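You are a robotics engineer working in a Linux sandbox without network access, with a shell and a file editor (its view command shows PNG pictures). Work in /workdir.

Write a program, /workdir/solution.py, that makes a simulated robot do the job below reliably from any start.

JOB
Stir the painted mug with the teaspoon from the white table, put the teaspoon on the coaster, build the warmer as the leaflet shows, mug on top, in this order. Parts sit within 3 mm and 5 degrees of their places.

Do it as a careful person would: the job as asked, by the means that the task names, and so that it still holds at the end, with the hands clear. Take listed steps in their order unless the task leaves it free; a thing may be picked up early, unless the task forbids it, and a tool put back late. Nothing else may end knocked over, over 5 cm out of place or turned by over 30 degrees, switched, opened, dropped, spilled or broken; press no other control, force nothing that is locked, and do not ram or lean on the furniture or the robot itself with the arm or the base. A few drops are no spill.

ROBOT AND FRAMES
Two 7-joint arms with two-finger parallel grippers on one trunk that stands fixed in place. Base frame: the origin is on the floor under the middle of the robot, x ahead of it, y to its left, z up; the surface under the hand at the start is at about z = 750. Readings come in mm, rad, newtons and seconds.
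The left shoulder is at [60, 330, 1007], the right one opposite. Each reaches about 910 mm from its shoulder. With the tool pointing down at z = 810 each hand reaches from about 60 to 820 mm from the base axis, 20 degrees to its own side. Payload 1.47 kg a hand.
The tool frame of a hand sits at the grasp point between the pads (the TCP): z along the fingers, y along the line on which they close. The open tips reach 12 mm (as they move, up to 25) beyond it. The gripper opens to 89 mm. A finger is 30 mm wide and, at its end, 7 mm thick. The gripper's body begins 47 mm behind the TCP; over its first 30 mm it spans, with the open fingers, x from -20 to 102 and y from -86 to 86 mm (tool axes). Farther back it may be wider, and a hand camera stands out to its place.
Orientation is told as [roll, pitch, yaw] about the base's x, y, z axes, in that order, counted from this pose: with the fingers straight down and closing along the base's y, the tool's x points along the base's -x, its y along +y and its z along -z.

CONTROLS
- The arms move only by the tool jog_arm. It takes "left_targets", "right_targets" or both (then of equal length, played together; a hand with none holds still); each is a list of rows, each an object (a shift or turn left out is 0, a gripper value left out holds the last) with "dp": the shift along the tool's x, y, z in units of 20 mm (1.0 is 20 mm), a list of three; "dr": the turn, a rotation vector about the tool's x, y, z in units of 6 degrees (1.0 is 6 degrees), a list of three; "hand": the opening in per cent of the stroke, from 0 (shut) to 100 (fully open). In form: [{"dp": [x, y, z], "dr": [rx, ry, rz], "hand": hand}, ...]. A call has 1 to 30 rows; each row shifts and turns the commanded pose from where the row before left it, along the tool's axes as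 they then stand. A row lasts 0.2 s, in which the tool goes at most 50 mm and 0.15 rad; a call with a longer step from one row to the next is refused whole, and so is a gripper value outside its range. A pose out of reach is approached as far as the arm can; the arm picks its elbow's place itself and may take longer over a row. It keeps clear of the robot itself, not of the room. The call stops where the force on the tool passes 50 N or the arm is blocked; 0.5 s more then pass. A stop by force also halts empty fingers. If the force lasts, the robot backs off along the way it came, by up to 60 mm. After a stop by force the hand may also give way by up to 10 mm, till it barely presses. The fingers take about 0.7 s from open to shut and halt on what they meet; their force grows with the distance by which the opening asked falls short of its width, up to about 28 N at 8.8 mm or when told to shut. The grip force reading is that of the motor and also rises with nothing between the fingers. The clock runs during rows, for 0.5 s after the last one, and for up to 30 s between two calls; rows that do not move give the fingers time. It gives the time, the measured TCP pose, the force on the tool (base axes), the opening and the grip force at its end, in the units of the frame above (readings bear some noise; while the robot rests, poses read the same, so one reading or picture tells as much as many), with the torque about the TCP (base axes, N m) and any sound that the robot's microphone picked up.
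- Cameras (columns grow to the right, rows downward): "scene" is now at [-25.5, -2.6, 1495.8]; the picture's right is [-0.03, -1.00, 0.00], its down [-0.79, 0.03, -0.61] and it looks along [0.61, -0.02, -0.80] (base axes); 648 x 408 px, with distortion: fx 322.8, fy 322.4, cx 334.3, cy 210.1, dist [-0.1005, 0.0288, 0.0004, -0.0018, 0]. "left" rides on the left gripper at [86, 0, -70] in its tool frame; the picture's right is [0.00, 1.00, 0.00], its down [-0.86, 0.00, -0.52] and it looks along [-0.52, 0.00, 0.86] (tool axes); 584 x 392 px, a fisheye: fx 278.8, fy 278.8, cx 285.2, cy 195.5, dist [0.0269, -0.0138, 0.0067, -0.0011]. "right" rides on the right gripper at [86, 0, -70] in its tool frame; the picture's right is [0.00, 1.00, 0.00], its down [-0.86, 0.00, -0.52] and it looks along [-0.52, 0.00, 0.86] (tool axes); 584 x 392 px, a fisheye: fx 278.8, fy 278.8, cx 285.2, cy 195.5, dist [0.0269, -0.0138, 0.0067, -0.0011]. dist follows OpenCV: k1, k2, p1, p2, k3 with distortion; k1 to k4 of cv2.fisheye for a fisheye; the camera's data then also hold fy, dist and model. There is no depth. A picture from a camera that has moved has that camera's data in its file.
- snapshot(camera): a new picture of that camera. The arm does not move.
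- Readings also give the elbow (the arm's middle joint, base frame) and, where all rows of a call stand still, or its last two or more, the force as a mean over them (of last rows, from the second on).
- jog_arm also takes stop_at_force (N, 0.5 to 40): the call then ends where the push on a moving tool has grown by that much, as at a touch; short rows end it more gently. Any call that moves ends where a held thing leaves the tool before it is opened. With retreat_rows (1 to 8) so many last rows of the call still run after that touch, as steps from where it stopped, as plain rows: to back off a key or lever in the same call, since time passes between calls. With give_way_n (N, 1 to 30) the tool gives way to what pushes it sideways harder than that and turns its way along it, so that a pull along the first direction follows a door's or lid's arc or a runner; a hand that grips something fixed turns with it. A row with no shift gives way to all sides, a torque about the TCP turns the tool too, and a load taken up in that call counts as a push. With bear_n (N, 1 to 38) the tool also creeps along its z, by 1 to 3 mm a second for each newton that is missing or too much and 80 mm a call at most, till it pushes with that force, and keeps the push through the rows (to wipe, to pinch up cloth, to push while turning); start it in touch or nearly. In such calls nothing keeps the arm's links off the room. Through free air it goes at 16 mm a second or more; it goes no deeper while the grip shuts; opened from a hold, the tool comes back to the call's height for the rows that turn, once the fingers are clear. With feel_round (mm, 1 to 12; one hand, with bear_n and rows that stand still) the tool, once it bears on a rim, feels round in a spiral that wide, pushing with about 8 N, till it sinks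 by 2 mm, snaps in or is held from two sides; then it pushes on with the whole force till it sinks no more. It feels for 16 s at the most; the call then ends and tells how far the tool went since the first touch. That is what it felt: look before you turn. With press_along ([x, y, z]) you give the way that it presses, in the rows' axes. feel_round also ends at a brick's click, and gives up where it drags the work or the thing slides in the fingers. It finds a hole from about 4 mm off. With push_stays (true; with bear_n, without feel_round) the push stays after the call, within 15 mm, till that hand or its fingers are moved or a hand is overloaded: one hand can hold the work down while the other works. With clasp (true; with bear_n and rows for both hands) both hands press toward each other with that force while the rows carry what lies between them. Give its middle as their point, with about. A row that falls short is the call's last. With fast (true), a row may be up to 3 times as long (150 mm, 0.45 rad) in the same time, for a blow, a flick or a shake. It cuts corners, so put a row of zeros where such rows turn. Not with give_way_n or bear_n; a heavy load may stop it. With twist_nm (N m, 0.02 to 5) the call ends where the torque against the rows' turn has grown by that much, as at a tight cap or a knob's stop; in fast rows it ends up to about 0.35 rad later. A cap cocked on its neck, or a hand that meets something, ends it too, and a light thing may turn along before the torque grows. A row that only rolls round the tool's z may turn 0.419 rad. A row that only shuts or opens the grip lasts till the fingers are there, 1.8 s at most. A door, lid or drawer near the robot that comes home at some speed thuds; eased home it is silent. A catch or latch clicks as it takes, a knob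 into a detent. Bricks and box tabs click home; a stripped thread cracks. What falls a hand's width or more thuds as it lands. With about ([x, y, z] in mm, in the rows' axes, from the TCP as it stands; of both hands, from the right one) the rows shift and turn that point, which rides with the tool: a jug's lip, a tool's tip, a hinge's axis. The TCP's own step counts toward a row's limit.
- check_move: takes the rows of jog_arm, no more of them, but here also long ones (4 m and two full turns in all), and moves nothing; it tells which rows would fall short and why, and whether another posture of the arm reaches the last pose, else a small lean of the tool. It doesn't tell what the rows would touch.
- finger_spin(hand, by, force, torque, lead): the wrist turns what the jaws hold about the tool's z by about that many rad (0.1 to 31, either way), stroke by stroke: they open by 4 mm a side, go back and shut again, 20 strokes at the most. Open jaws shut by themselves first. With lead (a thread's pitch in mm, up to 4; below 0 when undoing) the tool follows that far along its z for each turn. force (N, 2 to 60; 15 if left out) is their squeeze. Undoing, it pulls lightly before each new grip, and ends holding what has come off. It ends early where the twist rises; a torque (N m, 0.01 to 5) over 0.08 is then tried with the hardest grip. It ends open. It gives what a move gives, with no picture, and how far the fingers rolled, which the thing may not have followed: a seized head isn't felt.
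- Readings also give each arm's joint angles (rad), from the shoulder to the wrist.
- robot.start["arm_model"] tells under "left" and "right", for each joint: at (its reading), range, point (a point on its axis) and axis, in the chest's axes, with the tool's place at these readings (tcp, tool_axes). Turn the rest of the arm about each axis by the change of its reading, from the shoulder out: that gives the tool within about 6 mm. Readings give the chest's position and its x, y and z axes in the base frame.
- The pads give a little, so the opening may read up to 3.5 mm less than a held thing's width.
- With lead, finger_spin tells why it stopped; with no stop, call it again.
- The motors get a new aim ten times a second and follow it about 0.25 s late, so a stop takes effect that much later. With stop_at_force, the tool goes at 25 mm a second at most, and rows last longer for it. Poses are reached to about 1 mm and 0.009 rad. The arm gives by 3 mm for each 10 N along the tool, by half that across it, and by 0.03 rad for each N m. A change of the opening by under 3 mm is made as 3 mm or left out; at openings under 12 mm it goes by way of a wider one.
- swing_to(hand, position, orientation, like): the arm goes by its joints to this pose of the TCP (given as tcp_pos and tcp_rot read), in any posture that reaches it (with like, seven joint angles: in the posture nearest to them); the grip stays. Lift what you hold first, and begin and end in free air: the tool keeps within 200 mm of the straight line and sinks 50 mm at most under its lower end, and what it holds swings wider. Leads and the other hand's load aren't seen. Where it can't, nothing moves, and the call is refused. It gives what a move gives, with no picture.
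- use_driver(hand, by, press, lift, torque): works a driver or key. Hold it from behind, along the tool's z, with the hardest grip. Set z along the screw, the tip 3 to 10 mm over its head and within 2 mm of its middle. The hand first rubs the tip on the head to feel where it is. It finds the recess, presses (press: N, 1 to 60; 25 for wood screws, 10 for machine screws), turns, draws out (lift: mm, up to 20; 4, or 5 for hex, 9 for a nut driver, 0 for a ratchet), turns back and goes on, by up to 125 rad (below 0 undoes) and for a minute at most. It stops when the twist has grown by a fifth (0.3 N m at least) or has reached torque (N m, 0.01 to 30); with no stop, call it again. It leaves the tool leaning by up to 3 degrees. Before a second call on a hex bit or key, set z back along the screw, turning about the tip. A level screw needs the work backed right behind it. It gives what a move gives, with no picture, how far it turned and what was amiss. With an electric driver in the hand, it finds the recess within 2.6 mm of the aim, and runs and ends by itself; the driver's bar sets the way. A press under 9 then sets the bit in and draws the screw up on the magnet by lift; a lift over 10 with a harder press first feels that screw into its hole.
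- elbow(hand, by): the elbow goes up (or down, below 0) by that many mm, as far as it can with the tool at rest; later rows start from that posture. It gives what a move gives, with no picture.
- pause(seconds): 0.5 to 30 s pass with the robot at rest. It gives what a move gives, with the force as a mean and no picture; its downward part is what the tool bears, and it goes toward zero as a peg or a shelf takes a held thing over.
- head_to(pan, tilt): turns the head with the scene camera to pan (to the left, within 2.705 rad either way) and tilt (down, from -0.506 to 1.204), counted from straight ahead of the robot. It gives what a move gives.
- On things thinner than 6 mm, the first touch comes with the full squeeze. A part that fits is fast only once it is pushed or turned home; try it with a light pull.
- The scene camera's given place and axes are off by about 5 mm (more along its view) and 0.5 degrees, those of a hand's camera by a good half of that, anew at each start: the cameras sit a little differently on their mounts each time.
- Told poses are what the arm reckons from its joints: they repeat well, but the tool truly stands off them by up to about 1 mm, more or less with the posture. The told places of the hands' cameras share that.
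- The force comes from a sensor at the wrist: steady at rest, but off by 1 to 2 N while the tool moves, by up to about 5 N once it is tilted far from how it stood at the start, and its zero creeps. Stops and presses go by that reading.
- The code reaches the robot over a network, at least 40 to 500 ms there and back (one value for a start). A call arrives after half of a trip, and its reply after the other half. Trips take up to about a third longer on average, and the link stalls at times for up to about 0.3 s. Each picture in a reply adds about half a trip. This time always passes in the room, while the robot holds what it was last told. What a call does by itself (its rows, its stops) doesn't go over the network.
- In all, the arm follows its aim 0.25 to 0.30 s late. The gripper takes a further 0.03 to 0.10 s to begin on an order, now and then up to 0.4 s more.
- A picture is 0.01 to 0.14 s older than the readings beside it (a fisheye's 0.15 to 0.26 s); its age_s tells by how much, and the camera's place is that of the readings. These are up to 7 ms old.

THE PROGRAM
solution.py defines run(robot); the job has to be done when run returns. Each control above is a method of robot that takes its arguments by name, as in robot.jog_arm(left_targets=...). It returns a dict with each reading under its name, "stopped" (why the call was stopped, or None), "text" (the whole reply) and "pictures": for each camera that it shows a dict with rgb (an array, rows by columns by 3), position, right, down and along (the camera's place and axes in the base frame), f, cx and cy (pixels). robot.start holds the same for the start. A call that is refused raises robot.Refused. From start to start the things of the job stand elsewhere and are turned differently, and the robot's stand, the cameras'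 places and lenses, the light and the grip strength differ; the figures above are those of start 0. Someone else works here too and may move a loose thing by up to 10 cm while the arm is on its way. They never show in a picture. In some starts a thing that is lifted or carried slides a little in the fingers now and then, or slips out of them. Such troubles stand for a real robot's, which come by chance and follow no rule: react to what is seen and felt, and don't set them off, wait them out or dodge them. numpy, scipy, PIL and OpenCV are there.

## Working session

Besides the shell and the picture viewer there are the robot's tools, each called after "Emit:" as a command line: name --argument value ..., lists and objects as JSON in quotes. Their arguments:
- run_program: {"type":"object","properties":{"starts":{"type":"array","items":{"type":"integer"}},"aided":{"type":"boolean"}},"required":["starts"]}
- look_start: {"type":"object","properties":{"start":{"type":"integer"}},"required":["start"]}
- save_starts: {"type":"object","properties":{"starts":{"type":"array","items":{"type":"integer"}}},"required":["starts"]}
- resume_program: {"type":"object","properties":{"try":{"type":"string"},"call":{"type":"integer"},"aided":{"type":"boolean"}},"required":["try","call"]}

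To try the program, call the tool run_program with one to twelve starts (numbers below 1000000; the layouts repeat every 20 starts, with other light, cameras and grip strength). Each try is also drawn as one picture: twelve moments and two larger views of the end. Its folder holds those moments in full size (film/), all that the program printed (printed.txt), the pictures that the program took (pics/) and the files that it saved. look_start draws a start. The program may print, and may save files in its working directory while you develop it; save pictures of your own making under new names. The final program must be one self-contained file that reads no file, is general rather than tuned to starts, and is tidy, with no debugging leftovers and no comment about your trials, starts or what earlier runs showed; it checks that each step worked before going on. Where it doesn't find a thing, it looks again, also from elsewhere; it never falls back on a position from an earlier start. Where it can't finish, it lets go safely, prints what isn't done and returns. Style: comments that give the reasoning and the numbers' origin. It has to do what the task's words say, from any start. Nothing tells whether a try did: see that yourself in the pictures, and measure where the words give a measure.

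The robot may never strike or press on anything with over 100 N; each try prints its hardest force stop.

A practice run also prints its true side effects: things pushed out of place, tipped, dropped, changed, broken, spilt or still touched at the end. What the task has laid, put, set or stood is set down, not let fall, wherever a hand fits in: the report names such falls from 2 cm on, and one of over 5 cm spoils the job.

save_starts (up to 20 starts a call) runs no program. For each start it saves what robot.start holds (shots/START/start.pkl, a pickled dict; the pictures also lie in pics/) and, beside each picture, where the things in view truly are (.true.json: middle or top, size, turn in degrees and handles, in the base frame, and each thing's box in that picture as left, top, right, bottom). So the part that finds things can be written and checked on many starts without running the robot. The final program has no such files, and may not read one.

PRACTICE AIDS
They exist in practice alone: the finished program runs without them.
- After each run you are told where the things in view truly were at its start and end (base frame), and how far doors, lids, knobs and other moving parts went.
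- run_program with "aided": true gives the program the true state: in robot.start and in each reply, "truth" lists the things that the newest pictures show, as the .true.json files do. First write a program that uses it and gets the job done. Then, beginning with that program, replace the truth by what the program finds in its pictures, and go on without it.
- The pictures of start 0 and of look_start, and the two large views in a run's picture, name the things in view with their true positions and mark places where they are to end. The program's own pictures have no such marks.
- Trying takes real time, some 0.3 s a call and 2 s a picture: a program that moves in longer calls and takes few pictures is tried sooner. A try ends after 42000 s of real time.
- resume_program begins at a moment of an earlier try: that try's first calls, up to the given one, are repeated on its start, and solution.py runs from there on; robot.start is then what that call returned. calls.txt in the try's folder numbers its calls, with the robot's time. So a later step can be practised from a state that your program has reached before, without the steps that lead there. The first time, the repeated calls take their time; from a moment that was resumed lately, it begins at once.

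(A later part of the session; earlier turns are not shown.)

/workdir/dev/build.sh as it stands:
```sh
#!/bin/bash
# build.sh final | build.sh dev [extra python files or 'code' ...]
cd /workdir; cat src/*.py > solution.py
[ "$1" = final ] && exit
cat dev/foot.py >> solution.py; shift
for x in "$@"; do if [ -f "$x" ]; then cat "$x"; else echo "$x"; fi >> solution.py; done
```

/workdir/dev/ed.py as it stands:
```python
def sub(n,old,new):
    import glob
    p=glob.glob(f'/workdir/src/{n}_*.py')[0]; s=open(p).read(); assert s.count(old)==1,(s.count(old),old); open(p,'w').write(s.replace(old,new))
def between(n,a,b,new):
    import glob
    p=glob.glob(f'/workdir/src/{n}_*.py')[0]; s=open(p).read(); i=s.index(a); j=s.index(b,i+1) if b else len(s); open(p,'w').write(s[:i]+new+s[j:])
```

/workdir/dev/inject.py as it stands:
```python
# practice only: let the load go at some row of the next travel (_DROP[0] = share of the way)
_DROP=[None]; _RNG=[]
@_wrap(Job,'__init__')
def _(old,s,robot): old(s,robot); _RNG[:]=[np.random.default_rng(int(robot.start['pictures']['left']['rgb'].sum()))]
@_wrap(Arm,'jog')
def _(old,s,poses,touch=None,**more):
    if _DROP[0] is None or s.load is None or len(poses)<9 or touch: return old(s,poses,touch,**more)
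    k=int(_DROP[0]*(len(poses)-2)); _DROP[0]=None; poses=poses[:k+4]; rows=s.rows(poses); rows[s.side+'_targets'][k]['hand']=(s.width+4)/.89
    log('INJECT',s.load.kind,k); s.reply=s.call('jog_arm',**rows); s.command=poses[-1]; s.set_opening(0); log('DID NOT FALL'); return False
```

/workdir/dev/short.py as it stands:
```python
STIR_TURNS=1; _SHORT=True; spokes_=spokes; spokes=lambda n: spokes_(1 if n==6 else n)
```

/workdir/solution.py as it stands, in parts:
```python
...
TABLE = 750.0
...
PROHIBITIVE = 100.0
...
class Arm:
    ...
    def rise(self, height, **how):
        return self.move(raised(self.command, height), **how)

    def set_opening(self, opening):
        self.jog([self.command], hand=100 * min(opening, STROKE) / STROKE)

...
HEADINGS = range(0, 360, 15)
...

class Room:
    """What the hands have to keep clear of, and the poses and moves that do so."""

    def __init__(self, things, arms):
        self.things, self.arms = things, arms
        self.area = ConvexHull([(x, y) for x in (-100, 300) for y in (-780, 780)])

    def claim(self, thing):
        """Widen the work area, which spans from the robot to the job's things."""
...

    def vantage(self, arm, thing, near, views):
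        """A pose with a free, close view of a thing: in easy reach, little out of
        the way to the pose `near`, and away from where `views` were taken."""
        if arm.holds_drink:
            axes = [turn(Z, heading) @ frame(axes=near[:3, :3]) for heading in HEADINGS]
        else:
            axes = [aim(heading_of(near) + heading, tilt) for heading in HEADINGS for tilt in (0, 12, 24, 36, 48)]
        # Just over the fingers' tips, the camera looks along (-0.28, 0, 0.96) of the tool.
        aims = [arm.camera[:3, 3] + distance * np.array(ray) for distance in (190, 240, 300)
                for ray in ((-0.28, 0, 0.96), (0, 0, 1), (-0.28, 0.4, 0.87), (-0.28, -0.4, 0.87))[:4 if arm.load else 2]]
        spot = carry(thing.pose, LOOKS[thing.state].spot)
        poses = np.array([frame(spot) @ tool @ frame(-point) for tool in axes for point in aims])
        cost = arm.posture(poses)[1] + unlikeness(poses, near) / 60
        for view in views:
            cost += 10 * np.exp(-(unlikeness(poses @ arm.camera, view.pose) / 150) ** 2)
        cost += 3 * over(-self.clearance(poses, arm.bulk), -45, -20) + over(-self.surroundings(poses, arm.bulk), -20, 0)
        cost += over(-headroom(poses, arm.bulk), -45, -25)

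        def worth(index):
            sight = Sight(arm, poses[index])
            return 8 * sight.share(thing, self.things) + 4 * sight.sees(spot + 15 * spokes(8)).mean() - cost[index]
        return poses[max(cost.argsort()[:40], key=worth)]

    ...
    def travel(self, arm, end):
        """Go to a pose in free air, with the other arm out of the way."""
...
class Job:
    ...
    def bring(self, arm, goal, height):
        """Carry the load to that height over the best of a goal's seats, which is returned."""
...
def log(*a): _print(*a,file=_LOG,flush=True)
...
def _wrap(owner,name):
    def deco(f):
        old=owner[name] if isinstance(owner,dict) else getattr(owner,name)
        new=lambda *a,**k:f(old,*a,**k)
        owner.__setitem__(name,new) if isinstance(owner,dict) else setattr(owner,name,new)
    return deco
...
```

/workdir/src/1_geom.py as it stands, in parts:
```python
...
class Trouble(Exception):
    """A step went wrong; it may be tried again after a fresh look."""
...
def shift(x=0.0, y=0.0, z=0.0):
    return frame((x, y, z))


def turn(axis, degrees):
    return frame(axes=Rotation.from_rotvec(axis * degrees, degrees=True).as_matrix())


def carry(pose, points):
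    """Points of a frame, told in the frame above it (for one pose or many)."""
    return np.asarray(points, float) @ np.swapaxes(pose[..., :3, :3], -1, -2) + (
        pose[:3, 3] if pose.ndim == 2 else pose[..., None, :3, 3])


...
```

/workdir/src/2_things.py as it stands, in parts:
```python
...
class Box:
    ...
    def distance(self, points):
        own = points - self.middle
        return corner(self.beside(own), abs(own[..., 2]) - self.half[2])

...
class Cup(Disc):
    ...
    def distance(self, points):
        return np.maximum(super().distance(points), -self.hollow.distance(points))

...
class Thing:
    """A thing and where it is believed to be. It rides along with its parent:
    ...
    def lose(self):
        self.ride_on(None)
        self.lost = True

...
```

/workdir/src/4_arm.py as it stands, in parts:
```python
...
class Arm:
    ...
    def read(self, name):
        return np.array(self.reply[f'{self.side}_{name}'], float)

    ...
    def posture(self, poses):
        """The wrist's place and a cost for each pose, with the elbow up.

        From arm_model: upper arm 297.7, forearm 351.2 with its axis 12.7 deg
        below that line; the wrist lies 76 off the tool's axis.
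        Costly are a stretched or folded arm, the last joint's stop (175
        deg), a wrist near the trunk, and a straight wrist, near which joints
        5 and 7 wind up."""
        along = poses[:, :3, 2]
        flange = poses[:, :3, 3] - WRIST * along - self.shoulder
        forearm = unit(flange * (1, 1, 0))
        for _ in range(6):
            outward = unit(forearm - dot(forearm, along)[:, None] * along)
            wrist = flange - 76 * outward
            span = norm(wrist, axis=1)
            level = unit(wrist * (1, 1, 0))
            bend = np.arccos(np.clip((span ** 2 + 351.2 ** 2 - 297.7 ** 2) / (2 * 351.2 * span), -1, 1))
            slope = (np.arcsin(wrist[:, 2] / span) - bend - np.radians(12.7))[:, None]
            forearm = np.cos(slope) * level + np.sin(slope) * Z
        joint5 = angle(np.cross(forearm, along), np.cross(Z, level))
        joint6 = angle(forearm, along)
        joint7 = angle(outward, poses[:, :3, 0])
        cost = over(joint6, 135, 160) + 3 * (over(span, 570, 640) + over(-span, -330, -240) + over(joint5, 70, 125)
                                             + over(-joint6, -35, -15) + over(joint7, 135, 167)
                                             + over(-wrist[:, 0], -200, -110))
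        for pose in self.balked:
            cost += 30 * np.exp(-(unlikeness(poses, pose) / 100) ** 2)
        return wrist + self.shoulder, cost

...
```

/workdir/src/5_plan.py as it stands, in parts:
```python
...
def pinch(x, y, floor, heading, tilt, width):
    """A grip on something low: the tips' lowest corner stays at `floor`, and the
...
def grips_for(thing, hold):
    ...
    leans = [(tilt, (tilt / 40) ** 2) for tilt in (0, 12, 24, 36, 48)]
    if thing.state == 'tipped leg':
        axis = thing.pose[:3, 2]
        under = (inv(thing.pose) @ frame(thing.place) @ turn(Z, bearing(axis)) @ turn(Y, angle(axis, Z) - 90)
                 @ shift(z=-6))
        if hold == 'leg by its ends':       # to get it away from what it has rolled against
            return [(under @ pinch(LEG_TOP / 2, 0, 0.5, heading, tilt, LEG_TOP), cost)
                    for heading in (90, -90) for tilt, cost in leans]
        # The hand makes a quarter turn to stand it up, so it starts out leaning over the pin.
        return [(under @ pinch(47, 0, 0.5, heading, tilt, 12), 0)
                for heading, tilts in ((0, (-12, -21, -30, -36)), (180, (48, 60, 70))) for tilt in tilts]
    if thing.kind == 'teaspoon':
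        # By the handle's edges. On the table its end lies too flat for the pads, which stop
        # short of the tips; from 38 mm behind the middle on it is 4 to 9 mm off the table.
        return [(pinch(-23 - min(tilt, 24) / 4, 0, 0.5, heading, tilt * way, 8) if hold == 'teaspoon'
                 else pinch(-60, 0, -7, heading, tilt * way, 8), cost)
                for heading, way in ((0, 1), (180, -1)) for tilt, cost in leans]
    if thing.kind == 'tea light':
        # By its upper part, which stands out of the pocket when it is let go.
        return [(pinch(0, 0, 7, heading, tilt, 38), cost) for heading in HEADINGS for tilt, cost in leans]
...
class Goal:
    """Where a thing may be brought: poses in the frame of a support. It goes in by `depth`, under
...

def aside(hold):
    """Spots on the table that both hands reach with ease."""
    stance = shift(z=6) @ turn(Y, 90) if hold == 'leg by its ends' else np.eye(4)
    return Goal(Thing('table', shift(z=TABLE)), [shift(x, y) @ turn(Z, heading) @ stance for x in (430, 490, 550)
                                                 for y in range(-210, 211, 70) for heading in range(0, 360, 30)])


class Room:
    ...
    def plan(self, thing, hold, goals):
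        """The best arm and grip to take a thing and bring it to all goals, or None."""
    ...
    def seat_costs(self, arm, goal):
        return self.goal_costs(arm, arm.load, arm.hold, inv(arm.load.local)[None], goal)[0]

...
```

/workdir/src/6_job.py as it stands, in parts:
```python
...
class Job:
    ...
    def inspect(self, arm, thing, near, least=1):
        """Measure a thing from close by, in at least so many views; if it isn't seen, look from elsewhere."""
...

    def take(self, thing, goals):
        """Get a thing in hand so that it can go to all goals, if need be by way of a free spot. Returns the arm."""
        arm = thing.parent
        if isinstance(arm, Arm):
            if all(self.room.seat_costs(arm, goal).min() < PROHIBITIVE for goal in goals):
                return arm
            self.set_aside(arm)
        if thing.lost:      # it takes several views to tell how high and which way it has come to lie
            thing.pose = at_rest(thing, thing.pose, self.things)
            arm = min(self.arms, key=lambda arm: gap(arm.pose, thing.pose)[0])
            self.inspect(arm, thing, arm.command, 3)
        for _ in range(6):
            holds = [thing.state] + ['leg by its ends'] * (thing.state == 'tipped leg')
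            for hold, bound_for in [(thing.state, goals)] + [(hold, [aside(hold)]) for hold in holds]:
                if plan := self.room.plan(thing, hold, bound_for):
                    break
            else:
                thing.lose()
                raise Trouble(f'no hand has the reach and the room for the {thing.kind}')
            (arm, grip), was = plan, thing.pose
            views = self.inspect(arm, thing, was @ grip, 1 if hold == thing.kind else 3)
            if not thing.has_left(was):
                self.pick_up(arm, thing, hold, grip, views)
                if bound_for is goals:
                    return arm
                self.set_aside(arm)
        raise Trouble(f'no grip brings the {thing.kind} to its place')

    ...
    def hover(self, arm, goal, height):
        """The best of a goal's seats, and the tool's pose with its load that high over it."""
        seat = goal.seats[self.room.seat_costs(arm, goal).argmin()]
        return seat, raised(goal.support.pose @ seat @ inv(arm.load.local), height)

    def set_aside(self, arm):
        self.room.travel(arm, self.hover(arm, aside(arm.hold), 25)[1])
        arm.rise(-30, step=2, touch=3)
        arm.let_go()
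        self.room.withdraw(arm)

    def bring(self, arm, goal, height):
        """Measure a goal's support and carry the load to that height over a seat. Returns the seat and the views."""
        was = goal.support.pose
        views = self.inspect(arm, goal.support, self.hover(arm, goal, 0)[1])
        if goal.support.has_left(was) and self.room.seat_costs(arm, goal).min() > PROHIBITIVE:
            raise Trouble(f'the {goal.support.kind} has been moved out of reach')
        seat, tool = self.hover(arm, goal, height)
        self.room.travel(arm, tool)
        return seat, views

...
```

View /workdir/view/a.png

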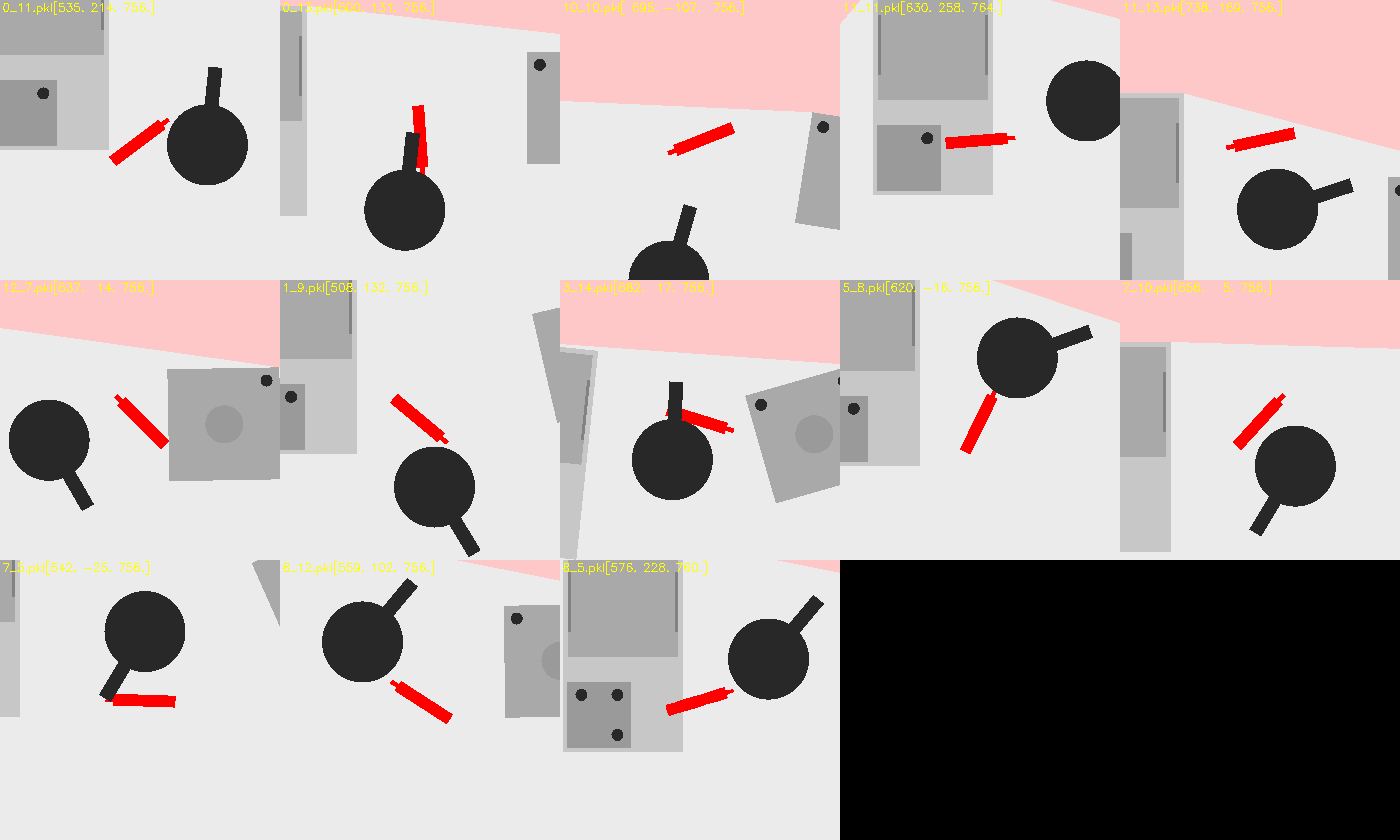

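```bash
cd /workdir && cat > /tmp/ed1.py <<'E'
exec(open('/workdir/dev/ed.py').read())
between(5,"        # The hand makes a quarter turn","    if thing.kind == 'teaspoon':",'''        # The hand makes a quarter turn to stand it up, which only those grips allow that lean over the pin.
        return [(under @ pinch(along, 0, 0.5, heading, tilt, 12), 0)
                for along in (47, 20) for heading in (0, 180) for tilt in (-36, -30, -21, -12, 0, 24, 48, 60)]
''')
between(5,'def aside(hold):',"    return Goal(Thing('table'",'''def aside(thing):
    """Spots on the table that both hands reach with ease."""
    hold = thing.parent.hold if isinstance(thing.parent, Arm) else thing.state
    stance = shift(z=6) @ turn(Y, 90) if thing.kind == 'leg' and hold != 'leg' else np.eye(4)
''')
sub(6,'aside(arm.hold)','aside(arm.load)')
between(6,"        for _ in range(6):\n            holds","            views = self.inspect(arm, thing, was @ grip",'''        for _ in range(6):
            (arm, grip), hold, bound_for = self.choose(thing, goals)
            was = thing.pose
''')
sub(6,'''    def take(self, thing, goals):''','''    def choose(self, thing, goals):
        """A plan, its hold and its goals: those asked for or, where a thing lies too awkwardly, a free spot."""
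        holds = [thing.state] + ['leg by its ends'] * (thing.state == 'tipped leg')
        for hold, bound_for in [(thing.state, goals)] + [(hold, [aside(thing)]) for hold in holds]:
            if plan := self.room.plan(thing, hold, bound_for):
                return plan, hold, bound_for
        if thing is not self.mug and self.mug.distance(carry(thing.pose, thing.skin)).min() < 80:
            self.set_aside(self.take(self.mug, [aside(self.mug)]))
        thing.lose()
        raise Trouble(f'no hand had the reach and the room for the {thing.kind}')

    def take(self, thing, goals):''')
E
python3 /tmp/ed1.py; rm -f /tmp/fail_*; (DROP=2 python3 dev/dry.py 3 4 5 6 7 8 9 10 & DROP=1 python3 dev/dry.py 0 1 11 12 17 18 19 ; wait)
```

```text
3 sim 1012 cpu 58 | tt:r-64 E10 | lbie:r36 tl:r-30 | lbie:l48 tl:r-30 | tl:l48 tl:l24 tl:r-36 | tl:r-21
4 sim 882 cpu 32 | tt:r-16 E10 | tl:l-36 | tl:l48 | tl:l48 | tl:r-19 tl:l-30
5 sim 989 cpu 50 | tt:l-68 E10 | lbie:r48 tl:l-30 | tl:r-30 tl:r-30 | lbie:l36 tl:l-21 | tl:r-12 tl:r-30
6 sim 967 cpu 41 | tt:l-16 E10 | tl:r0 tl:r48 | tl:l48 | tl:l24 tl:l-30 | lbie:r36 tl:l-30
7 sim 800 cpu 34 | tt:r64 E10 | tl:r-30 | tl:r-21 | tl:l-21 | tl:r-30
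8 sim 913 cpu 42 | tt:l-16 E10 | tl:l48 | tl:r48 tl:r-21 | tl:l-21 tl:r-30 | lbie:l24 tl:r-30
9 sim 762 cpu 24 | tt:r-16 E10 | tl:l-30 | tl:l-30 | tl:r-30 | tl:r-30
10 sim 777 cpu 30 | tt:r-64 E10 | tl:r48 | tl:r-21 | tl:l60 tl:r-21 | tl:r-21
0 sim 973 cpu 50 | tt:l-16 E10 | lbie:l0 tl:r-30 | tl:l-26 tl:l48 | tl:l-30 tl:r-21 | tl:r-21
1 sim 854 cpu 36 | tt:r-64 E10 | tl:r48 | tl:l60 | tl:l24 tl:l-12 | tl:r-22 tl:l-21
11 sim 930 cpu 50 | tt:l-68 E10 | lbie:r48 tl:l-30 | tl:l0 tl:l48 | tl:l-12 tl:l-21 | tl:l48
12 sim 869 cpu 31 | tt:r-64 E10 | tl:r48 | tl:l-36 tl:l-30 | tl:r-31 | tl:r48
17 sim 924 cpu 41 | tt:r64 E10 | tl:l48 | tl:r48 tl:l-21 | tl:l48 tl:r-21 | tl:r48 tl:r-12
18 sim 2346 cpu 242 | tt:l-16 E10 | tl:l-12 | tl:l-21 | tl:l-21 | tl:r24 tl:r24 tl:r24 tl:r24 tl:r24 tl:r24 tl:r24 tl:r24 tl:r24 tl:r24 tl:r24 tl:r24 tl:r24 tl:r24 tl:r24 tl:r24 tl:r24 tl:r24 tl:r24 tl:r24 tl:r24 tl:r24 tl:r24 tl:r24 tl:r24 tl:r24 tl:r24 tl:r24 tl:r24 tl:r24 tl:r24 tl:r24 tl:r24 tl:r24 tl:r24 tl:r24 tl:r24 tl:r24 tl:r24 tl:r24 tl:r24 tl:r24 FAIL(no grip brings the leg)
19 sim 788 cpu 31 | tt:l-16 E10 | tl:r26 tl:r-30 | tl:l-29 | tl:l-21 | tl:l-12
```

```bash
cd /workdir && cat > /tmp/ed1.py <<'E'
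exec(open('/workdir/dev/ed.py').read())
between(5,'def aside(thing):',"class Room:",'''def asides(thing):
    """Goals on the table, where both hands reach with ease. A leg may also be laid down there."""
    stances = [np.eye(4)] + [shift(z=6) @ turn(Y, 90)] * (thing.kind == 'leg')
    spots = [shift(x, y) @ turn(Z, heading) for x in (430, 490, 550) for y in range(-210, 211, 70) for heading in HEADINGS[::2]]
    return [Goal(Thing('table', shift(z=TABLE)), spots @ stance) for stance in stances]


''')
sub(6,"[(hold, [aside(thing)]) for hold in holds]","[(hold, [aside]) for hold in holds for aside in asides(thing)]")
sub(6,"[aside(self.mug)]","asides(self.mug)")
sub(6,'''        self.room.travel(arm, self.hover(arm, aside(arm.load), 25)[1])
''','''        aside = min(asides(arm.load), key=lambda goal: not self.room.serves(arm, goal))
        self.room.travel(arm, self.hover(arm, aside, 25)[1])
''')
sub(6,"all(self.room.seat_costs(arm, goal).min() < PROHIBITIVE for goal in goals)","all(self.room.serves(arm, goal) for goal in goals)")
sub(6,"and self.room.seat_costs(arm, goal).min() > PROHIBITIVE:","and not self.room.serves(arm, goal):")
sub(5,'''    def vantage(''','''    def serves(self, arm, goal):
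        return self.seat_costs(arm, goal).min() < PROHIBITIVE

    def vantage(''')
sub(6,"        for _ in range(6):\n            (arm, grip)","        for _ in range(5):\n            (arm, grip)")
E
python3 /tmp/ed1.py; DROP=1 python3 dev/dry.py 18 0
cat > dev/faults.py <<'E'
# practice only: in each job, drop the spoon (in the mug or on the way) and two legs, once each
_CASE={}
@_wrap(Job,'pick_up')
def _(old,s,arm,th,hold,grip,views):
    old(s,arm,th,hold,grip,views); log('HELD',hold,arm.width)
    if th in _CASE: return
    _CASE[th]=1
    if th in (s.legs[0],s.legs[3]): _DROP[0]=_RNG[0].uniform(.25,1)
    if th is s.grate and _RNG[0].random()<.4: _DROP[0]=_RNG[0].uniform(.1,.6)
    if th is s.light and _RNG[0].random()<.4: _DROP[0]=_RNG[0].uniform(0,.2)
    if th is s.spoon and _RNG[0].random()<.7:
        s.bring(arm,s.dip,95); arm.rise(-_RNG[0].uniform(60,95)); a=arm.load; arm.load=None; arm.set_opening(14); arm.rise(40); arm.load=a; log('INJECT spoon in mug'); arm.set_opening(0)
E
dev/build.sh dev dev/short.py dev/inject.py dev/faults.py; python3 -c "exec(open('/workdir/solution.py').read())"; rm -f log.txt
```

```text
18 sim 1002 cpu 59 | tt:l-16 E10 | tl:r48 | tl:l48 tl:l48 tl:l-12 tl:r-30 | tl:r48 tl:r-21 | tl:r-12 tl:r-21
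0 sim 774 cpu 74 | tt:l-16 E10 | FAIL(no hand had the reach ) | tl:l-21 | tl:l-30 | tl:l-30
```

Emit:
run_program --starts '[119,120,121,122,123,124,125,126]' --aided true

```text
start 119: the program ran to its end; ended at 1303 s after 841 calls; force stops 0; side effects: none; picture: runs/020_start119/film.png
truly, at the start (base frame, mm): teaspoon middle [654.0, 116.0, 757.0], turned -112.0 degrees; painted mug middle [424.0, 70.0, 801.0], turned 126.0 degrees; coaster middle [599.0, -253.0, 753.0], turned 145.0 degrees; warmer base middle [570.0, -38.0, 759.0], turned -83.0 degrees; warmer leg middle [542.0, 347.0, 793.0], turned -90.0 degrees; warmer leg middle [582.0, 347.0, 793.0], turned -90.0 degrees; warmer leg middle [542.0, 311.0, 793.0], turned -90.0 degrees; warmer leg middle [582.0, 311.0, 793.0], turned -90.0 degrees; tea light middle [517.0, 255.0, 767.0], turned 153.0 degrees; warmer grate middle [675.0, 305.0, 775.0], turned -90.0 degrees
truly, at the end (base frame, mm): teaspoon middle [595.0, -249.0, 762.0], turned -60.0 degrees; painted mug middle [574.0, -57.0, 870.0], turned -84.0 degrees; coaster middle [597.0, -254.0, 753.0], turned 145.0 degrees; warmer base middle [571.0, -37.0, 759.0], turned -83.0 degrees; warmer leg middle [619.0, -75.0, 789.0], turned -53.0 degrees; warmer leg middle [533.0, -85.0, 789.0], turned 85.0 degrees; warmer leg middle [609.0, 11.0, 789.0], turned 152.0 degrees; warmer leg middle [523.0, 0.0, 789.0], turned -128.0 degrees; tea light middle [571.0, -37.0, 765.0], turned 163.0 degrees; warmer grate middle [572.0, -37.0, 825.0], turned -174.0 degrees; kitchen scale tare button middle [572.0, 591.0, 769.0], slid to -0.0 (shut 0.0, open 2.0); kitchen scale middle [655.0, 650.0, 759.0], turned -87.0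 degrees
truly, parts that move: kitchen scale tare button slides from 0 (shut) to 2 (open) mm: -0 at the start, -0 to -0 on the way, -0 at the end; syrup bottle flip lid turns from 0 (shut) to 150 (open) degrees: -0 at the start, -0 to -0 on the way, -0 at the end
the teaspoon slipped out of the fingers; trying again
the teaspoon slipped out of the fingers; trying again
the tea light slipped out of the fingers; trying again
the leg slipped out of the fingers; trying again
the leg slipped out of the fingers; trying again
the leg slipped out of the fingers; trying again
the leg slipped out of the fingers; trying again
the mug does not sit right; trying again
the mug does not sit right; trying again
the mug does not sit right; trying again
the mug does not sit right; trying again
the mug does not sit right; trying again
the mug does not sit right; trying again

start 120: the program ran to its end; ended at 900 s after 537 calls; force stops 0; side effects: none; picture: runs/020_start120/film.png
truly, at the start (base frame, mm): teaspoon middle [462.0, 1.0, 757.0], turned 44.0 degrees; painted mug middle [549.0, 145.0, 801.0], turned -6.0 degrees; coaster middle [616.0, -244.0, 753.0], turned -38.0 degrees; warmer base middle [633.0, -31.0, 759.0], turned 0.0 degrees; warmer leg middle [542.0, 347.0, 793.0], turned -90.0 degrees; warmer leg middle [582.0, 347.0, 793.0], turned -90.0 degrees; warmer leg middle [542.0, 311.0, 793.0], turned -90.0 degrees; warmer leg middle [582.0, 311.0, 793.0], turned -90.0 degrees; tea light middle [546.0, 252.0, 769.0], turned 8.0 degrees; warmer grate middle [675.0, 305.0, 775.0], turned -90.0 degrees
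truly, at the end (base frame, mm): teaspoon middle [626.0, -235.0, 763.0], turned -52.0 degrees; painted mug middle [549.0, 145.0, 801.0], turned -6.0 degrees; coaster middle [619.0, -243.0, 753.0], turned -39.0 degrees; warmer base middle [633.0, -31.0, 759.0], turned 0.0 degrees; warmer leg middle [677.0, -73.0, 789.0], turned -15.0 degrees; warmer leg middle [582.0, 347.0, 793.0], turned -90.0 degrees; warmer leg middle [582.0, 311.0, 793.0], turned -90.0 degrees; tea light middle [632.0, -30.0, 765.0], turned 114.0 degrees; warmer grate middle [675.0, 305.0, 775.0], turned -90.0 degrees; kitchen scale tare button middle [572.0, 590.0, 769.0], slid to -0.0 (shut 0.0, open 2.0); kitchen scale middle [655.0, 650.0, 759.0], turned -87.0 degrees
truly, parts that move: kitchen scale tare button slides from 0 (shut) to 2 (open) mm: -0 at the start, -0 to -0 on the way, -0 at the end; syrup bottle flip lid turns from 0 (shut) to 150 (open) degrees: -0 at the start, -0 to -0 on the way, -0 at the end
the teaspoon slipped out of the fingers; trying again
the teaspoon does not sit right; trying again
the tea light slipped out of the fingers; trying again
the leg slipped out of the fingers; trying again
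the fingers missed the leg; trying again
the fingers missed the leg; trying again
the fingers missed the leg; trying again
the fingers missed the leg; trying again
the fingers missed the leg; trying again
the fingers missed the leg; trying again
Stopped: the fingers missed the leg. Not done: leg 2, leg 3, leg 4, the grate, the mug on top.

start 121: the program ran to its end; ended at 1236 s after 707 calls; force stops 0; side effects: none; picture: runs/020_start121/film.png
truly, at the start (base frame, mm): teaspoon middle [413.0, -48.0, 757.0], turned -73.0 degrees; painted mug middle [426.0, 108.0, 801.0], turned -149.0 degrees; coaster middle [578.0, -279.0, 753.0], turned 135.0 degrees; warmer base middle [573.0, -47.0, 759.0], turned -77.0 degrees; warmer leg middle [492.0, 297.0, 793.0], turned -90.0 degrees; warmer leg middle [532.0, 297.0, 793.0], turned -90.0 degrees; warmer leg middle [492.0, 261.0, 793.0], turned -90.0 degrees; warmer leg middle [532.0, 261.0, 793.0], turned -90.0 degrees; tea light middle [470.0, 212.0, 768.0], turned 1.0 degrees; warmer grate middle [625.0, 255.0, 775.0], turned -90.0 degrees; warmer board middle [580.0, 255.0, 762.0], turned -90.0 degrees
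truly, at the end (base frame, mm): teaspoon middle [573.0, -277.0, 762.0], turned -16.0 degrees; painted mug middle [569.0, -24.0, 870.0], turned 103.0 degrees; coaster middle [578.0, -279.0, 753.0], turned 135.0 degrees; warmer base middle [573.0, -47.0, 759.0], turned -77.0 degrees; warmer leg middle [625.0, -80.0, 789.0], turned -62.0 degrees; warmer leg middle [606.0, 4.0, 789.0], turned 105.0 degrees; warmer leg middle [542.0, -99.0, 789.0], turned 162.0 degrees; warmer leg middle [522.0, -15.0, 789.0], turned -56.0 degrees; tea light middle [574.0, -47.0, 765.0], turned 43.0 degrees; warmer grate middle [574.0, -47.0, 825.0], turned -167.0 degrees; kitchen scale tare button middle [522.0, 540.0, 769.0], slid to -0.0 (shut 0.0, open 2.0); kitchen scale middle [605.0, 600.0, 759.0], turned -87.0 degrees; napkin middle [611.0, -477.0, 752.0], its own corners [[539.0, -391.0, 751.0], [536.0, -403.0, 752.0], [544.0, -400.0, 753.0], [546.0, -400.0, 755.0]], 27% lying open
truly, parts that move: kitchen scale tare button slides from 0 (shut) to 2 (open) mm: -0 at the start, -0 to -0 on the way, -0 at the end; syrup bottle flip lid turns from 0 (shut) to 150 (open) degrees: -0 at the start, -0 to -0 on the way, -0 at the end
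the teaspoon slipped out of the fingers; trying again
no hand had the reach and the room for the teaspoon; trying again
the leg slipped out of the fingers; trying again
the leg seems to have been moved; trying again
the leg slipped out of the fingers; trying again
the mug does not sit right; trying again
the mug does not sit right; trying again
the mug does not sit right; trying again

start 122: the program ran to its end; ended at 1477 s after 923 calls; force stops 0; side effects: none; picture: runs/020_start122/film.png
truly, at the start (base frame, mm): teaspoon middle [348.0, -133.0, 757.0], turned 16.0 degrees; painted mug middle [620.0, 139.0, 801.0], turned 88.0 degrees; coaster middle [586.0, -225.0, 753.0], turned 28.0 degrees; warmer base middle [519.0, -23.0, 759.0], turned -82.0 degrees; warmer leg middle [492.0, 347.0, 793.0], turned -90.0 degrees; warmer leg middle [532.0, 347.0, 793.0], turned -90.0 degrees; warmer leg middle [492.0, 311.0, 793.0], turned -90.0 degrees; warmer leg middle [532.0, 311.0, 793.0], turned -90.0 degrees; tea light middle [529.0, 265.0, 769.0], turned -122.0 degrees; warmer grate middle [625.0, 305.0, 775.0], turned -90.0 degrees; warmer board middle [580.0, 305.0, 762.0], turned -90.0 degrees; lid middle [685.0, 425.0, 849.0], turned -75.0 degrees
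truly, at the end (base frame, mm): teaspoon middle [587.0, -225.0, 763.0], turned -76.0 degrees; painted mug middle [620.0, 139.0, 801.0], turned 88.0 degrees; coaster middle [589.0, -227.0, 753.0], turned 28.0 degrees; warmer base middle [473.0, -62.0, 759.0], turned -82.0 degrees; warmer leg middle [522.0, -98.0, 789.0], turned 10.0 degrees; warmer leg middle [510.0, -14.0, 789.0], turned 163.0 degrees; warmer leg middle [437.0, -111.0, 789.0], turned -178.0 degrees; warmer leg middle [425.0, -25.0, 789.0], turned -52.0 degrees; tea light middle [474.0, -62.0, 765.0], turned -20.0 degrees; warmer grate middle [609.0, 57.0, 806.0], turned -111.0 degrees; kitchen scale tare button middle [522.0, 590.0, 769.0], slid to -0.0 (shut 0.0, open 2.0); kitchen scale middle [605.0, 650.0, 759.0], turned -87.0 degrees; lid middle [685.0, 425.0, 849.0], turned -75.0 degrees; napkin middle [611.0, -427.0, 752.0], its own corners [[539.0, -341.0, 751.0], [536.0, -353.0, 752.0], [544.0, -350.0, 753.0], [546.0, -350.0, 755.0]], 27% lying open
truly, parts that move: kitchen scale tare button slides from 0 (shut) to 2 (open) mm: -0 at the start, -0 to -0 on the way, -0 at the end; syrup bottle flip lid turns from 0 (shut) to 150 (open) degrees: -0 at the start, -0 to -0 on the way, -0 at the end
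the teaspoon slipped out of the fingers; trying again
the teaspoon does not sit right; trying again
the tea light slipped out of the fingers; trying again
the leg slipped out of the fingers; trying again
the leg slipped out of the fingers; trying again
the grate slipped out of the fingers; trying again
the grate is nowhere to be seen; trying again
the grate is nowhere to be seen; trying again
the grate is nowhere to be seen; trying again
the grate is nowhere to be seen; trying again
the grate is nowhere to be seen; trying again
the grate is nowhere to be seen; trying again
Stopped: the grate is nowhere to be seen. Not done: the grate, the mug on top.

start 123: the program ran to its end; ended at 993 s after 557 calls; force stops 0; side effects: none; picture: runs/020_start123/film.png
truly, at the start (base frame, mm): teaspoon middle [612.0, -210.0, 757.0], turned 1.0 degrees; painted mug middle [661.0, 44.0, 801.0], turned -3.0 degrees; coaster middle [638.0, -351.0, 753.0], turned 78.0 degrees; warmer base middle [668.0, -97.0, 759.0], turned -74.0 degrees; warmer leg middle [570.0, 241.0, 793.0], turned -96.0 degrees; warmer leg middle [610.0, 236.0, 793.0], turned -96.0 degrees; warmer leg middle [566.0, 205.0, 793.0], turned -96.0 degrees; warmer leg middle [606.0, 201.0, 793.0], turned -96.0 degrees; tea light middle [584.0, 161.0, 769.0], turned -96.0 degrees; warmer grate middle [698.0, 185.0, 775.0], turned -96.0 degrees
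truly, at the end (base frame, mm): teaspoon middle [625.0, -349.0, 762.0], turned 1.0 degrees; painted mug middle [664.0, -79.0, 870.0], turned 106.0 degrees; coaster middle [638.0, -351.0, 753.0], turned 78.0 degrees; warmer base middle [668.0, -97.0, 759.0], turned -74.0 degrees; warmer leg middle [721.0, -126.0, 789.0], turned -44.0 degrees; warmer leg middle [697.0, -43.0, 789.0], turned 154.0 degrees; warmer leg middle [638.0, -150.0, 789.0], turned 47.0 degrees; warmer leg middle [614.0, -67.0, 789.0], turned -134.0 degrees; tea light middle [667.0, -98.0, 765.0], turned -96.0 degrees; warmer grate middle [669.0, -96.0, 825.0], turned 16.0 degrees; kitchen scale tare button middle [622.0, 490.0, 769.0], slid to -0.0 (shut 0.0, open 2.0)
truly, parts that move: kitchen scale tare button slides from 0 (shut) to 2 (open) mm: -0 at the start, -0 to -0 on the way, -0 at the end; syrup bottle flip lid turns from 0 (shut) to 150 (open) degrees: -0 at the start, -0 to -0 on the way, -0 at the end
the teaspoon slipped out of the fingers; trying again
the leg slipped out of the fingers; trying again
the fingers missed the leg; trying again
the leg slipped out of the fingers; trying again
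the grate slipped out of the fingers; trying again

start 124: the program ran to its end; ended at 1012 s after 667 calls; force stops 0; side effects: none; picture: runs/020_start124/film.png
truly, at the start (base frame, mm): teaspoon middle [478.0, -332.0, 757.0], turned -46.0 degrees; painted mug middle [467.0, -100.0, 801.0], turned -107.0 degrees; coaster middle [585.0, -475.0, 753.0], turned -77.0 degrees; warmer base middle [639.0, -176.0, 759.0], turned -68.0 degrees; warmer leg middle [542.0, 147.0, 793.0], turned -90.0 degrees; warmer leg middle [582.0, 147.0, 793.0], turned -90.0 degrees; warmer leg middle [542.0, 111.0, 793.0], turned -90.0 degrees; warmer leg middle [582.0, 111.0, 793.0], turned -90.0 degrees; tea light middle [564.0, 69.0, 769.0], turned -90.0 degrees; warmer grate middle [675.0, 105.0, 775.0], turned -90.0 degrees; warmer board middle [630.0, 105.0, 762.0], turned -90.0 degrees
truly, at the end (base frame, mm): teaspoon middle [583.0, -471.0, 763.0], turned -90.0 degrees; painted mug middle [647.0, -192.0, 870.0], turned -70.0 degrees; coaster middle [583.0, -475.0, 753.0], turned -77.0 degrees; warmer base middle [639.0, -176.0, 759.0], turned -69.0 degrees; warmer leg middle [664.0, -120.0, 789.0], turned -23.0 degrees; warmer leg middle [583.0, -151.0, 789.0], turned 167.0 degrees; warmer leg middle [695.0, -200.0, 789.0], turned 165.0 degrees; warmer leg middle [615.0, -232.0, 789.0], turned 127.0 degrees; tea light middle [639.0, -176.0, 765.0], turned 96.0 degrees; warmer grate middle [639.0, -176.0, 825.0], turned -159.0 degrees; napkin middle [661.0, -627.0, 752.0], its own corners [[589.0, -541.0, 751.0], [586.0, -553.0, 752.0], [594.0, -550.0, 753.0], [596.0, -550.0, 755.0]], 27% lying open; kitchen scale tare button middle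 [572.0, 390.0, 769.0], slid to -0.0 (shut 0.0, open 2.0)
truly, parts that move: kitchen scale tare button slides from 0 (shut) to 2 (open) mm: -0 at the start, -0 to -0 on the way, -0 at the end; syrup bottle flip lid turns from 0 (shut) to 150 (open) degrees: -0 at the start, -0 to -0 on the way, -0 at the end
the leg slipped out of the fingers; trying again
the leg seems to have been moved; trying again
the leg slipped out of the fingers; trying again
the mug does not sit right; trying again
the mug does not sit right; trying again
the mug does not sit right; trying again
the mug does not sit right; trying again
the mug does not sit right; trying again
the mug does not sit right; trying again
the mug does not sit right; trying again
Stopped: the mug does not sit right. Not done: the mug on top.

start 125: the program ran to its end; ended at 1317 s after 872 calls; force stops 0; side effects: none; picture: runs/020_start125/film.png
truly, at the start (base frame, mm): teaspoon middle [687.0, -380.0, 757.0], turned 15.0 degrees; painted mug middle [689.0, -70.0, 801.0], turned -70.0 degrees; coaster middle [527.0, -376.0, 753.0], turned 33.0 degrees; warmer base middle [621.0, -225.0, 759.0], turned 87.0 degrees; warmer leg middle [592.0, 147.0, 793.0], turned -90.0 degrees; warmer leg middle [632.0, 147.0, 793.0], turned -90.0 degrees; warmer leg middle [592.0, 111.0, 793.0], turned -90.0 degrees; warmer leg middle [632.0, 111.0, 793.0], turned -90.0 degrees; tea light middle [578.0, 38.0, 767.0], turned -156.0 degrees; warmer grate middle [725.0, 105.0, 775.0], turned -90.0 degrees
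truly, at the end (base frame, mm): teaspoon middle [526.0, -379.0, 763.0], turned 75.0 degrees; painted mug middle [620.0, -205.0, 870.0], turned 87.0 degrees; coaster middle [527.0, -375.0, 753.0], turned 34.0 degrees; warmer base middle [621.0, -225.0, 759.0], turned 87.0 degrees; warmer leg middle [661.0, -271.0, 789.0], turned -18.0 degrees; warmer leg middle [575.0, -266.0, 789.0], turned 140.0 degrees; warmer leg middle [666.0, -184.0, 789.0], turned 129.0 degrees; warmer leg middle [580.0, -180.0, 789.0], turned -143.0 degrees; tea light middle [621.0, -226.0, 765.0], turned -122.0 degrees; warmer grate middle [619.0, -225.0, 825.0], turned -3.0 degrees
truly, parts that move: kitchen scale tare button slides from 0 (shut) to 2 (open) mm: -0 at the start, -0 to -0 on the way, -0 at the end; syrup bottle flip lid turns from 0 (shut) to 150 (open) degrees: -0 at the start, -0 to -0 on the way, -0 at the end
the teaspoon slipped out of the fingers; trying again
the teaspoon does not sit right; trying again
the tea light seems to have been moved; trying again
the leg seems to have been moved; trying again
the leg slipped out of the fingers; trying again
no hand had the reach and the room for the leg; trying again
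the leg slipped out of the fingers; trying again
the leg slipped out of the fingers; trying again
the leg slipped out of the fingers; trying again
the mug does not sit right; trying again
the mug slipped out of the fingers; trying again
the mug does not sit right; trying again
the mug does not sit right; trying again
the mug does not sit right; trying again
the mug does not sit right; trying again
the mug does not sit right; trying again

start 126: the program ran to its end; ended at 1839 s after 1001 calls; force stops 0; side effects: warmer leg on the floor; picture: runs/020_start126/film.png
truly, at the start (base frame, mm): teaspoon middle [435.0, -123.0, 757.0], turned -103.0 degrees; painted mug middle [595.0, -19.0, 801.0], turned 133.0 degrees; coaster middle [517.0, -376.0, 753.0], turned -129.0 degrees; warmer base middle [564.0, -181.0, 759.0], turned -92.0 degrees; warmer leg middle [492.0, 197.0, 793.0], turned -90.0 degrees; warmer leg middle [532.0, 197.0, 793.0], turned -90.0 degrees; warmer leg middle [492.0, 161.0, 793.0], turned -90.0 degrees; warmer leg middle [532.0, 161.0, 793.0], turned -90.0 degrees; tea light middle [494.0, 122.0, 769.0], turned 93.0 degrees; warmer grate middle [625.0, 155.0, 775.0], turned -90.0 degrees; warmer board middle [580.0, 155.0, 762.0], turned -90.0 degrees
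truly, at the end (base frame, mm): teaspoon middle [510.0, -367.0, 762.0], turned -60.0 degrees; painted mug middle [446.0, -10.0, 801.0], turned -30.0 degrees; coaster middle [517.0, -376.0, 753.0], turned -129.0 degrees; warmer base middle [564.0, -181.0, 759.0], turned -93.0 degrees; warmer leg middle [523.0, -135.0, 789.0], turned 43.0 degrees; warmer leg middle [609.0, -140.0, 789.0], turned -78.0 degrees; warmer leg middle [604.0, -225.0, 789.0], turned 123.0 degrees; tea light middle [562.0, -181.0, 765.0], turned 141.0 degrees; warmer grate middle [284.0, -213.0, 775.0], turned 90.0 degrees; kitchen scale tare button middle [522.0, 440.0, 769.0], slid to -0.0 (shut 0.0, open 2.0); napkin middle [611.0, -577.0, 752.0], its own corners [[539.0, -491.0, 751.0], [536.0, -503.0, 752.0], [544.0, -500.0, 753.0], [546.0, -500.0, 755.0]], 27% lying open; kitchen scale middle [605.0, 500.0, 759.0], turned -87.0 degrees
truly, parts that move: kitchen scale tare button slides from 0 (shut) to 2 (open) mm: -0 at the start, -0 to -0 on the way, -0 at the end; syrup bottle flip lid turns from 0 (shut) to 150 (open) degrees: -0 at the start, -0 to -0 on the way, -0 at the end
the teaspoon slipped out of the fingers; trying again
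the tea light slipped out of the fingers; trying again
the tea light slipped out of the fingers; trying again
the leg slipped out of the fingers; trying again
the leg slipped out of the fingers; trying again
no hand had the reach and the room for the leg; trying again
no grip brings the leg to its place; trying again
the leg seems to have been moved; trying again
the fingers met something on their way to the leg; trying again
the leg seems to have been moved; trying again
no hand had the reach and the room for the leg; trying again
Stopped: the left arm finds no way. Not done: leg 4, the grate, the mug on top.
```

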